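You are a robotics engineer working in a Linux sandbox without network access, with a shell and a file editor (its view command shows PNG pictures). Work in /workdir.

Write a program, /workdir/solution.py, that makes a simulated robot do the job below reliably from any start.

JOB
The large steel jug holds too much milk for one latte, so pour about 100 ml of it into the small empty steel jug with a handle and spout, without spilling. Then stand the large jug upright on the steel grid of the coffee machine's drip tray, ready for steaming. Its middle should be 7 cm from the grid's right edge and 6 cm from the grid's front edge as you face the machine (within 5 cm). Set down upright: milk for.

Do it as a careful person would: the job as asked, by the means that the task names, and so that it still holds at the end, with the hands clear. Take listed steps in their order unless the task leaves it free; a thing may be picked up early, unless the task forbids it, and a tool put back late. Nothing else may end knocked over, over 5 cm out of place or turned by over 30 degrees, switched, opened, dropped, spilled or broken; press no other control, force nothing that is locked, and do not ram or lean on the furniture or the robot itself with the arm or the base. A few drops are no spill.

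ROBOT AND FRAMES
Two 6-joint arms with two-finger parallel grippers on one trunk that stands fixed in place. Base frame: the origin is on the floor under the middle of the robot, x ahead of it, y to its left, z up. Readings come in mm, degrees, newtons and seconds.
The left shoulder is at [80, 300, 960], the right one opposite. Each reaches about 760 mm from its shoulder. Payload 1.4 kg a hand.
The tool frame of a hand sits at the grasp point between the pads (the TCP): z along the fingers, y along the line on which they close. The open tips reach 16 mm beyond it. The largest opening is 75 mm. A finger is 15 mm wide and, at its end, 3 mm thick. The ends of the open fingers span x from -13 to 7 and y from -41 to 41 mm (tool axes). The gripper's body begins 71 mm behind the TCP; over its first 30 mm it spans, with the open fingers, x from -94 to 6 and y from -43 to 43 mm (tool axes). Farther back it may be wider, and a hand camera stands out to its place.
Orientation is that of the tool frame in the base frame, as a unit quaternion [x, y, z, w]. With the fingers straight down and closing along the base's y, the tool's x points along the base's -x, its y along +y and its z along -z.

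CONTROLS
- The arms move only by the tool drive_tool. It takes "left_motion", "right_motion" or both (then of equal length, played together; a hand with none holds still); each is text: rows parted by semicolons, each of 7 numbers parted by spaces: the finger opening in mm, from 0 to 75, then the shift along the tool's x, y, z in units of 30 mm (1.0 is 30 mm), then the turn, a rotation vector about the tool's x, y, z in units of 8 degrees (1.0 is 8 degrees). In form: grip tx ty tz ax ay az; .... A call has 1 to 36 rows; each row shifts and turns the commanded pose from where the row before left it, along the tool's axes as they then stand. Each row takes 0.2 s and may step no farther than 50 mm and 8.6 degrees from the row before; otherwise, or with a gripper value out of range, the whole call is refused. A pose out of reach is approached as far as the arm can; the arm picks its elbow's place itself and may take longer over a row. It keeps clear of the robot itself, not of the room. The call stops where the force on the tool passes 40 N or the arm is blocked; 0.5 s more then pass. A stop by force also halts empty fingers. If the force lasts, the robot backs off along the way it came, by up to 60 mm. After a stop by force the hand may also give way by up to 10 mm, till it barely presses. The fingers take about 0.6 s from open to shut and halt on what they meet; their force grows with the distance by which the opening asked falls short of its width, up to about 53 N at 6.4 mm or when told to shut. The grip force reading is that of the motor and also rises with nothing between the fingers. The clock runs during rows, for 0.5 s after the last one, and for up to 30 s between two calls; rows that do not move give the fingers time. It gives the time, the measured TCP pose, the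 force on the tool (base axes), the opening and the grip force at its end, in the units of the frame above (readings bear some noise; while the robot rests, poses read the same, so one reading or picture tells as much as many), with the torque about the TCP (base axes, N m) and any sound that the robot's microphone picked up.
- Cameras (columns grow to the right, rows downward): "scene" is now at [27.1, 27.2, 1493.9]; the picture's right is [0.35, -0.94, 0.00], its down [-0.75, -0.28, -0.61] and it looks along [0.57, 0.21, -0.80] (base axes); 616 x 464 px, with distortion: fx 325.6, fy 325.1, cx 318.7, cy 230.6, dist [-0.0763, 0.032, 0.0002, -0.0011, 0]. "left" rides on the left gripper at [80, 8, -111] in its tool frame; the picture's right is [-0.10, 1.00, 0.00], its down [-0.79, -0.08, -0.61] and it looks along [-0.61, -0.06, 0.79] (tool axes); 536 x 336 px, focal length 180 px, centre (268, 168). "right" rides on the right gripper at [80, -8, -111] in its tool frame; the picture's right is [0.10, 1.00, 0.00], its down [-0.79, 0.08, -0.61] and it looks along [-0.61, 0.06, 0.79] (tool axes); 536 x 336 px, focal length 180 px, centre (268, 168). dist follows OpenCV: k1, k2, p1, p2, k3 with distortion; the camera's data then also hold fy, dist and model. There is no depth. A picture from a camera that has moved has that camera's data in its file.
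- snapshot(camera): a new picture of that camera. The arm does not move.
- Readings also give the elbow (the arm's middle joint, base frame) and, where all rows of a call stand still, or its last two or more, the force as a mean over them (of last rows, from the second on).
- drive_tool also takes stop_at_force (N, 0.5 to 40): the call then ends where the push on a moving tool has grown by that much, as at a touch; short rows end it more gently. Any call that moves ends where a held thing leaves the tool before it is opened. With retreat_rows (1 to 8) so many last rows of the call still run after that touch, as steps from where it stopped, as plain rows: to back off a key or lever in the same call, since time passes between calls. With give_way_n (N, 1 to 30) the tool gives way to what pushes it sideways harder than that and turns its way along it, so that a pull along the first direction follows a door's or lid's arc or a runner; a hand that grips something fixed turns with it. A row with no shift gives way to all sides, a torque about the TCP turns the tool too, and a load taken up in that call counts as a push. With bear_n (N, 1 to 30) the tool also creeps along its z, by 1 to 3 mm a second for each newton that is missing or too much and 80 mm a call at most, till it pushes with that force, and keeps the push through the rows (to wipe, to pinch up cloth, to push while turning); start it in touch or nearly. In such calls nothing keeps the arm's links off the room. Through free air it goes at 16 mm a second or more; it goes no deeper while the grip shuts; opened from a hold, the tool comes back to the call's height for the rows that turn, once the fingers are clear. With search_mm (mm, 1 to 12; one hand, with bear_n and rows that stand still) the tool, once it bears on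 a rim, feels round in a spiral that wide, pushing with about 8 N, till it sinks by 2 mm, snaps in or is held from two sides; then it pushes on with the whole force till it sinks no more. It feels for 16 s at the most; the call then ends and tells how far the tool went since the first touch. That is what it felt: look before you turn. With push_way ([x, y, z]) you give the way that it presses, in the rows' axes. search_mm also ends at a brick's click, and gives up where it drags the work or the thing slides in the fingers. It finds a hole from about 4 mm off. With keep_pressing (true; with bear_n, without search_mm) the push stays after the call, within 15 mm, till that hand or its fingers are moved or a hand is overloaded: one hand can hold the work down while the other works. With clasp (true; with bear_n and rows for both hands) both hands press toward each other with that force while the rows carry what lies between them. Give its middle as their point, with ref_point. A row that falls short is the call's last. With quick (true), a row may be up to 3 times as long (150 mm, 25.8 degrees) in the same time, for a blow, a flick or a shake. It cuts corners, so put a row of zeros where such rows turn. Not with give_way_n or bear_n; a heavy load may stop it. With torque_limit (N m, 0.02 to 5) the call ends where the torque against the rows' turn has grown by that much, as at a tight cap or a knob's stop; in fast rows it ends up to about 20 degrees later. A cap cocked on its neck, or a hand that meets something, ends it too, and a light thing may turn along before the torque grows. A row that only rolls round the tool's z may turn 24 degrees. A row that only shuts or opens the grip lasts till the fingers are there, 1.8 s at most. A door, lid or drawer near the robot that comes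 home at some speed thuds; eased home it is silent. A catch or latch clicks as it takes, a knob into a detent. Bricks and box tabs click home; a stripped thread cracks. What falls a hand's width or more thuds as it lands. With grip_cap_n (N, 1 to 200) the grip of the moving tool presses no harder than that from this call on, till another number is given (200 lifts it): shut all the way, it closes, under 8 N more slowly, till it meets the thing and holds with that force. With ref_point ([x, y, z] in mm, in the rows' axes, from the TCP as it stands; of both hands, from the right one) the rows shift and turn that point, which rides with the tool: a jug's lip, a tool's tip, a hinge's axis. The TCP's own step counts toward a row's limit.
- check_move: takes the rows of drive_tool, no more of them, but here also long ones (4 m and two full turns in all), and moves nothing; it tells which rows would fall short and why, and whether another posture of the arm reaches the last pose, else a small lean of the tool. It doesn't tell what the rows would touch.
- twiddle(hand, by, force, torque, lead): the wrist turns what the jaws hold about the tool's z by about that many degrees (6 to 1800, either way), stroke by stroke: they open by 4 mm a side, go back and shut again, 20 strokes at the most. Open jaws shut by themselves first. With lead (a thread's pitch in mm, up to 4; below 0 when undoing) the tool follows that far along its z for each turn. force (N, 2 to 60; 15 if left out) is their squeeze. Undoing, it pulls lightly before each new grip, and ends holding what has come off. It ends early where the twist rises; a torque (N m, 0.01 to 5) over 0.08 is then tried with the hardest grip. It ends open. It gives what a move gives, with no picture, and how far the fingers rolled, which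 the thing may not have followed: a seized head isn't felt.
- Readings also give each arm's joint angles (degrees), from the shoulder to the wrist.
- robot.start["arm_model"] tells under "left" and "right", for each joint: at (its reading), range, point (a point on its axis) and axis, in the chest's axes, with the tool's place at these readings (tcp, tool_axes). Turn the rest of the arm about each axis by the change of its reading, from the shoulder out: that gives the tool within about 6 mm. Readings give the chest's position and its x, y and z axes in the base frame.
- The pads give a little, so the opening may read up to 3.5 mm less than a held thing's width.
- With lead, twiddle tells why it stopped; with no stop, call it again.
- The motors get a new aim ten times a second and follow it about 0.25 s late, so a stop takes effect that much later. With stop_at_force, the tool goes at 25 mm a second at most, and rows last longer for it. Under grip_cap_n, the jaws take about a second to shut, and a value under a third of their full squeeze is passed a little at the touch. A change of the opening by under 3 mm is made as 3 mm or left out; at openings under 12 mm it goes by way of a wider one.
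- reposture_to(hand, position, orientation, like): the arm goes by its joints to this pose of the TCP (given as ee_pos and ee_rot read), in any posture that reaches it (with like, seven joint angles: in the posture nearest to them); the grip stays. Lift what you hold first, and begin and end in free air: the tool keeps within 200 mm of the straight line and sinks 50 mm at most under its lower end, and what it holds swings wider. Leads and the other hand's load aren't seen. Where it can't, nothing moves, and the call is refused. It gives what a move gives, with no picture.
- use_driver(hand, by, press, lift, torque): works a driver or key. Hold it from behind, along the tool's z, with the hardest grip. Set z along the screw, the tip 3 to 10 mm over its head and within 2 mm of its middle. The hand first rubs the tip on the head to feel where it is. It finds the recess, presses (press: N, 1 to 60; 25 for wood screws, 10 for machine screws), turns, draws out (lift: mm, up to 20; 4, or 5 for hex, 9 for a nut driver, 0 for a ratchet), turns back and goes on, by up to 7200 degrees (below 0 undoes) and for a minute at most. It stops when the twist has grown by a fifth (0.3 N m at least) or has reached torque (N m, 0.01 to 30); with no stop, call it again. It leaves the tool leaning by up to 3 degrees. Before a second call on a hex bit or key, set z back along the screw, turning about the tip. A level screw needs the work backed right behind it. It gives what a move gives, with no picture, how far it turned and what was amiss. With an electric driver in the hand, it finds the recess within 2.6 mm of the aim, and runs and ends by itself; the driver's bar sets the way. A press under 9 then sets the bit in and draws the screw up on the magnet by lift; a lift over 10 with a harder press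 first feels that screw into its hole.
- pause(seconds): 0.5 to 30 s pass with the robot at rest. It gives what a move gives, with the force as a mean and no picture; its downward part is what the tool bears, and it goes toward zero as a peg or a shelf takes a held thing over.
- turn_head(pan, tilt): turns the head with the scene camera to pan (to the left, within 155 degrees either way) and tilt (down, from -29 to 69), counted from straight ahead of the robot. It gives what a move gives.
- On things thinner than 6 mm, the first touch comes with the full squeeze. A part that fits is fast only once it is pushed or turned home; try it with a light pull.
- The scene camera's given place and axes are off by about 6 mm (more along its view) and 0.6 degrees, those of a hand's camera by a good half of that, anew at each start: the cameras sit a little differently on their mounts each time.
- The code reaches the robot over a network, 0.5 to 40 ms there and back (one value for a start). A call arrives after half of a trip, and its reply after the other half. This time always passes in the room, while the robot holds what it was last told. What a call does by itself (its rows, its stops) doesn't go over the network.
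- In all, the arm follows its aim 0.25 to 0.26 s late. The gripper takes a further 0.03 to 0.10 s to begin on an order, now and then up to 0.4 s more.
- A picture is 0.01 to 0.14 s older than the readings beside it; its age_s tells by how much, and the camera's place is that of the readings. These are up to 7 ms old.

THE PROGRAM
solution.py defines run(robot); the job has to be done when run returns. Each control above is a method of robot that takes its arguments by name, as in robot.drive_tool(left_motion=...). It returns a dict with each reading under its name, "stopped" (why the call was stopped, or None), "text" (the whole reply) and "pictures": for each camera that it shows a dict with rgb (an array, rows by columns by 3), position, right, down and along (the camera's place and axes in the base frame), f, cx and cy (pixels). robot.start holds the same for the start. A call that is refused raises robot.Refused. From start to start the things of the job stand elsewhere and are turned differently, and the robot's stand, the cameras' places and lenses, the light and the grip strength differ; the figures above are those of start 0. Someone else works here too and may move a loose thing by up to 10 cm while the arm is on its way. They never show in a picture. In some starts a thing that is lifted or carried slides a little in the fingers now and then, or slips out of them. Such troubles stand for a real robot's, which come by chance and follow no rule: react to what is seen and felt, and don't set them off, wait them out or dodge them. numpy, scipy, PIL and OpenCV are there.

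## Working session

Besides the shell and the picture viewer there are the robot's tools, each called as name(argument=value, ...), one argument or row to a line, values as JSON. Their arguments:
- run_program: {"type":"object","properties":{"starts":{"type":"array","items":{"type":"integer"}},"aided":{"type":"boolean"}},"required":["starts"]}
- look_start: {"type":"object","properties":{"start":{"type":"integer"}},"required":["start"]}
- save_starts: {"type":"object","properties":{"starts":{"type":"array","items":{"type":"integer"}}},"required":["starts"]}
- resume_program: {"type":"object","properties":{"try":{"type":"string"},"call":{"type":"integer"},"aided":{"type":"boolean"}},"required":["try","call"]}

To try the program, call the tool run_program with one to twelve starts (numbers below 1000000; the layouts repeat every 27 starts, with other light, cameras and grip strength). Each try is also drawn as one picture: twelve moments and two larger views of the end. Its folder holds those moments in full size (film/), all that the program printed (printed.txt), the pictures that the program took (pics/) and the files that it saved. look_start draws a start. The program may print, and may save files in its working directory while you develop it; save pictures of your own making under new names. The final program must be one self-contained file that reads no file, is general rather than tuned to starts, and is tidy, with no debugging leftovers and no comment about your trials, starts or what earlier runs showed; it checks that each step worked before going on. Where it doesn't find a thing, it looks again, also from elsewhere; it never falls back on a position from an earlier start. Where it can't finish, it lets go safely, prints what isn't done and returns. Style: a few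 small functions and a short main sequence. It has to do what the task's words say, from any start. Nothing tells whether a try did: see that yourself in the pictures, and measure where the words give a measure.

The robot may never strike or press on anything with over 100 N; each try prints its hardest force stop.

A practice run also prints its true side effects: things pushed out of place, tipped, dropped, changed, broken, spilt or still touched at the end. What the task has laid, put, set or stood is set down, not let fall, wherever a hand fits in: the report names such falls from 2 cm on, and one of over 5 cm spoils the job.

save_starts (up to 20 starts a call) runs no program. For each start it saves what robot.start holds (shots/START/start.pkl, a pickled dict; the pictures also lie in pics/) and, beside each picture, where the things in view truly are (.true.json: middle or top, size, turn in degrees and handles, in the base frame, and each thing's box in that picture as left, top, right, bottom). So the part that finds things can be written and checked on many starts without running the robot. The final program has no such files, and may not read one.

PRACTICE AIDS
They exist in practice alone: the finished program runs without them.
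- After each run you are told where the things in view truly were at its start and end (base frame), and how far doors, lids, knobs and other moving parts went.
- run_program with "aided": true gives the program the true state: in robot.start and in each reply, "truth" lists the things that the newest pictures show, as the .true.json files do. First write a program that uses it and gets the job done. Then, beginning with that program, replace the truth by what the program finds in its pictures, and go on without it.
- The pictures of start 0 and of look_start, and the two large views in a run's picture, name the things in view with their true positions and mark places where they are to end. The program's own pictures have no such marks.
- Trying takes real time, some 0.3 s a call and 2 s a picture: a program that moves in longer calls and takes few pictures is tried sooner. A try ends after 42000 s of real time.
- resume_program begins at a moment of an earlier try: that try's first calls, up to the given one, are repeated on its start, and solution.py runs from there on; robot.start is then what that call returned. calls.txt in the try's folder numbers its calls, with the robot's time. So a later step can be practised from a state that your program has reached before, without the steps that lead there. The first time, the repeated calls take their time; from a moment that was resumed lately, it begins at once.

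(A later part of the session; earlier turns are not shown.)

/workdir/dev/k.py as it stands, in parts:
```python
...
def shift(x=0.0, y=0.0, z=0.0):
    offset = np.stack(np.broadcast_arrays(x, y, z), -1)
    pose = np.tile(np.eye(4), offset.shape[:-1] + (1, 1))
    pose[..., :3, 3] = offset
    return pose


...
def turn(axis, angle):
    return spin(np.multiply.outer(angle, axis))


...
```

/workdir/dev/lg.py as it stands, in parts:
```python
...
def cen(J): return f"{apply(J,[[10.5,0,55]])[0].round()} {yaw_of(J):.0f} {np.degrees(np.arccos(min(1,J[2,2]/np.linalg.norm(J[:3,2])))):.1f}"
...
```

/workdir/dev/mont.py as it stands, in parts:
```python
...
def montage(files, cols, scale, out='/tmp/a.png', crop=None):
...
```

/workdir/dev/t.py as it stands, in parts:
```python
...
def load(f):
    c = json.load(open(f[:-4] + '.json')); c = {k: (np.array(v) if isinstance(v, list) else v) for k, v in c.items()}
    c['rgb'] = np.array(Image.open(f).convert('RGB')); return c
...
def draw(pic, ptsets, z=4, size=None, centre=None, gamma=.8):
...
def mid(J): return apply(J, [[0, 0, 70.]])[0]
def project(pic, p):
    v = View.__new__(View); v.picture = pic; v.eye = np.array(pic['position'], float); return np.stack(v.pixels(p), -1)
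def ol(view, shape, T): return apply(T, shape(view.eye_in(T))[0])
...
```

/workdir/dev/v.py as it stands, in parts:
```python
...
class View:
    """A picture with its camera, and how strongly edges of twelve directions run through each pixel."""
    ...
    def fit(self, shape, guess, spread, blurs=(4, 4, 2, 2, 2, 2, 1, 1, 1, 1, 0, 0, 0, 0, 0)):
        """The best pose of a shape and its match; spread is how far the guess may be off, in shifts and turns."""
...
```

```bash
cd /workdir; grep -n snapshot runs/008_start22/calls.txt | head -12 | tr '\n' ';'; echo; grep -n snapshot runs/008_start3/calls.txt | head -12 | tr '\n' ';'; cat > solution.py <<'E'
def run(robot):
    r = robot.drive_tool(left_motion=";".join(["0 0 0 0 0 0 1"] * 18 + ["0 0 0 0 0 0 0"] * 18))
    r = robot.pause(seconds=5)
    print(r["left_joint angles"], r["left_opening"])
E
```

```text
5:5 9.4 s snapshot;9:9 21.8 s snapshot;13:13 26.2 s snapshot;21:21 41.4 s snapshot;24:24 46.8 s snapshot;27:27 52.4 s snapshot;36:36 75.9 s snapshot;39:39 81.3 s snapshot;42:42 87.3 s snapshot;48:48 108.2 s snapshot;51:51 113.7 s snapshot;53:53 118.9 s snapshot;
5:5 9.4 s snapshot;8:8 20.8 s snapshot;14:14 26.8 s snapshot;28:28 50.1 s snapshot;33:33 62.5 s snapshot;37:37 66.5 s snapshot;47:47 85.2 s snapshot;49:49 88.8 s snapshot;51:51 93.5 s snapshot;59:59 115.0 s snapshot;63:63 123.5 s snapshot;65:65 125.2 s snapshot;
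```

resume_program(
  try="008_start22",
  call=21,
  aided=true,
)

```text
start 22: the program ran to its end; ended at 55 s after 2 calls; force stops 0; side effects: milk jug tipped; spilled 259 ml or g; milk jug is still touched; something was spilt; picture: runs/009_start22/film.png
truly, at the start (base frame, mm): milk jug middle [571.0, 6.0, 955.0], turned 68.0 degrees; small milk jug middle [483.0, 317.0, 945.0], turned 11.0 degrees; brewing spot top [792.0, 122.0, 961.0], turned -90.0 degrees; top coffee cabinet drawer middle [555.0, 100.0, 771.0], slid to 0.0 (shut 0.0, open 475.0)
truly, at the end (base frame, mm): milk jug middle [354.0, 65.0, 1213.0], turned -148.0 degrees; small milk jug middle [483.0, 317.0, 945.0], turned 11.0 degrees
truly, parts that move: top coffee cabinet drawer slides from 0 (shut) to 475 (open) mm: 0 at the start, 0 to 0 on the way, 0 at the end; steam wand turns from 0 (shut) to 45 (open) degrees: -0 at the start, -0 to -0 on the way, -0 at the end; two-cup button slides from 0 (shut) to 2 (open) mm: -0 at the start, -0 to -0 on the way, -0 at the end; one-cup button slides from 0 (shut) to 2 (open) mm: -0 at the start, -0 to -0 on the way, -0 at the end; program button slides from 0 (shut) to 2 (open) mm: -0 at the start, -0 to -0 on the way, -0 at the end; dose dial turns from 0 (shut) to 60 (open) degrees: 60 at the start, 60 to 60 on the way, 60 at the end; grind button slides from 0 (shut) to 2 (open) mm: -0 at the start, -0 to -0 on the way, -0 at the end; steam dial turns from 0 (shut) to 60 (open) degrees: 0 at the start, 0 to 0 on the way, 0 at the end
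[38.4, -33.8, 0.0, 128.1, -1.7, 63.1, -52.6] 2.8
```

resume_program(
  try="008_start22",
  call=36,
)

```text
start 22: the program ran to its end; ended at 89 s after 2 calls; force stops 0; side effects: milk jug tipped; spilled 213 ml or g; milk jug is still touched; something was spilt; picture: runs/010_start22/film.png
truly, at the start (base frame, mm): milk jug middle [571.0, 6.0, 955.0], turned 68.0 degrees; small milk jug middle [483.0, 317.0, 945.0], turned 11.0 degrees; brewing spot top [792.0, 122.0, 961.0], turned -90.0 degrees; top coffee cabinet drawer middle [555.0, 100.0, 771.0], slid to 0.0 (shut 0.0, open 475.0)
truly, at the end (base frame, mm): milk jug middle [353.0, 60.0, 1215.0], turned -138.0 degrees; small milk jug middle [483.0, 317.0, 945.0], turned 11.0 degrees; brewing spot top [792.0, 122.0, 961.0], turned -90.0 degrees
truly, parts that move: top coffee cabinet drawer slides from 0 (shut) to 475 (open) mm: 0 at the start, 0 to 0 on the way, 0 at the end; two-cup button slides from 0 (shut) to 2 (open) mm: -0 at the start, -0 to -0 on the way, -0 at the end; one-cup button slides from 0 (shut) to 2 (open) mm: -0 at the start, -0 to -0 on the way, -0 at the end; grind button slides from 0 (shut) to 2 (open) mm: -0 at the start, -0 to -0 on the way, -0 at the end; power button slides from 0 (shut) to 2 (open) mm: -0 at the start, -0 to -0 on the way, -0 at the end; dose dial turns from 0 (shut) to 60 (open) degrees: 60 at the start, 60 to 60 on the way, 60 at the end; program button slides from 0 (shut) to 2 (open) mm: -0 at the start, -0 to -0 on the way, -0 at the end; steam wand turns from 0 (shut) to 45 (open) degrees: -0 at the start, -0 to -0 on the way, -0 at the end
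[39.8, -31.3, 0.0, 127.7, -5.6, 63.1, -50.9] 2.8
```

resume_program(
  try="008_start3",
  call=47,
)

```text
start 3: the program ran to its end; ended at 98 s after 2 calls; force stops 0; side effects: milk jug tipped; spilled 287 ml or g; milk jug is still touched; something was spilt; picture: runs/011_start3/film.png
truly, at the start (base frame, mm): milk jug middle [576.0, -39.0, 955.0], turned 131.0 degrees; small milk jug middle [416.0, 138.0, 945.0], turned -48.0 degrees; brewing spot top [792.0, 122.0, 961.0], turned -90.0 degrees; top coffee cabinet drawer middle [555.0, 100.0, 771.0], slid to 0.0 (shut 0.0, open 475.0)
truly, at the end (base frame, mm): milk jug middle [349.0, 39.0, 1211.0], turned -144.0 degrees; small milk jug middle [416.0, 138.0, 945.0], turned -48.0 degrees; brewing spot top [792.0, 122.0, 961.0], turned -90.0 degrees
truly, parts that move: top coffee cabinet drawer slides from 0 (shut) to 475 (open) mm: 0 at the start, 0 to 0 on the way, 0 at the end; steam wand turns from 0 (shut) to 45 (open) degrees: -0 at the start, -0 to -0 on the way, -0 at the end; two-cup button slides from 0 (shut) to 2 (open) mm: -0 at the start, -0 to -0 on the way, -0 at the end; one-cup button slides from 0 (shut) to 2 (open) mm: -0 at the start, -0 to -0 on the way, -0 at the end; steam dial turns from 0 (shut) to 60 (open) degrees: 0 at the start, 0 to 0 on the way, 0 at the end; program button slides from 0 (shut) to 2 (open) mm: -0 at the start, -0 to -0 on the way, -0 at the end; dose dial turns from 0 (shut) to 60 (open) degrees: 60 at the start, 60 to 60 on the way, 60 at the end; grind button slides from 0 (shut) to 2 (open) mm: -0 at the start, -0 to -0 on the way, -0 at the end
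[48.9, -35.5, 0.0, 125.8, -2.1, 72.7, -53.0] 2.7
```

resume_program(
  try="008_start3",
  call=59,
)

```text
start 3: the program ran to its end; ended at 128 s after 2 calls; force stops 0; side effects: milk jug tipped; spilled 188 ml or g; milk jug is still touched; something was spilt; picture: runs/012_start3/film.png
truly, at the start (base frame, mm): milk jug middle [576.0, -39.0, 955.0], turned 131.0 degrees; small milk jug middle [416.0, 138.0, 945.0], turned -48.0 degrees; brewing spot top [792.0, 122.0, 961.0], turned -90.0 degrees; top coffee cabinet drawer middle [555.0, 100.0, 771.0], slid to 0.0 (shut 0.0, open 475.0)
truly, at the end (base frame, mm): milk jug middle [339.0, 42.0, 1216.0], turned -142.0 degrees; small milk jug middle [416.0, 138.0, 945.0], turned -48.0 degrees; brewing spot top [792.0, 122.0, 961.0], turned -90.0 degrees
truly, parts that move: top coffee cabinet drawer slides from 0 (shut) to 475 (open) mm: 0 at the start, 0 to 0 on the way, 0 at the end; grind button slides from 0 (shut) to 2 (open) mm: -0 at the start, -0 to -0 on the way, -0 at the end; dose dial turns from 0 (shut) to 60 (open) degrees: 60 at the start, 60 to 60 on the way, 60 at the end; power button slides from 0 (shut) to 2 (open) mm: -0 at the start, -0 to -0 on the way, -0 at the end; program button slides from 0 (shut) to 2 (open) mm: -0 at the start, -0 to -0 on the way, -0 at the end; one-cup button slides from 0 (shut) to 2 (open) mm: -0 at the start, -0 to -0 on the way, -0 at the end; two-cup button slides from 0 (shut) to 2 (open) mm: -0 at the start, -0 to -0 on the way, -0 at the end; steam wand turns from 0 (shut) to 45 (open) degrees: -0 at the start, -0 to -0 on the way, -0 at the end
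[51.2, -37.5, 0.0, 127.8, -4.2, 76.0, -52.8] 2.7
```

```bash
cd /workdir/dev; cat > an8.py <<'E'
from lg import *
ims=[]
for f,G in [('007_start22/pics/120',(790,118,100)),('008_start3/pics/110',(790,145,108)),('008_start3/pics/113',(790,145,108)),('008_start3/pics/116',(790,145,108)),('008_start22/pics/121',(790,125,120)),('008_start3/pics/006',(790,125,120)),('008_start22/pics/006',(790,125,120))]:
    pic=load('../runs/'+f+'_scene.png'); v=View(pic)
    for bl in [(4, 4, 2, 2, 2, 2, 1, 1, 1, 1, 0, 0, 0, 0, 0),(1,1,1,1,1,0,0,0,0)]:
        J,s=v.fit(jug_outline,shift(G[0],G[1],961)@turn(Z,G[2]),[12,12,0,0,0,8],bl); print(f,cen(J),'%.2f'%s)
    ims.append(draw(pic,[ol(v,jug_outline,J)],400,110,project(pic,mid(J)[None])[0]))
pic=load('../runs/008_start22/pics/098_scene.png'); ims.append(draw(pic,[np.array([[483,317,945.]])],400,110))
montage(ims,4,1)
E
python an8.py
```

```text
007_start22/pics/120 [ 779.  131. 1016.] 100 0.0 0.37
007_start22/pics/120 [ 778.  131. 1016.] 101 0.0 0.37
008_start3/pics/110 [ 801.  159. 1016.] 111 0.0 0.39
008_start3/pics/110 [ 801.  159. 1016.] 112 0.0 0.39
008_start3/pics/113 [ 798.  156. 1016.] 115 0.0 0.41
008_start3/pics/113 [ 798.  156. 1016.] 115 0.0 0.41
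008_start3/pics/116 [ 801.  162. 1016.] 111 0.0 0.38
008_start3/pics/116 [ 801.  162. 1016.] 111 0.0 0.38
008_start22/pics/121 [ 788.  167. 1016.] 111 0.0 0.21
008_start22/pics/121 [ 787.  168. 1016.] 111 0.0 0.21
008_start3/pics/006 [ 787.  170. 1016.] 111 0.0 0.23
008_start3/pics/006 [ 787.  170. 1016.] 112 0.0 0.23
008_start22/pics/006 [ 785.  161. 1016.] 107 0.0 0.22
008_start22/pics/006 [ 784.  158. 1016.] 107 0.0 0.22
```

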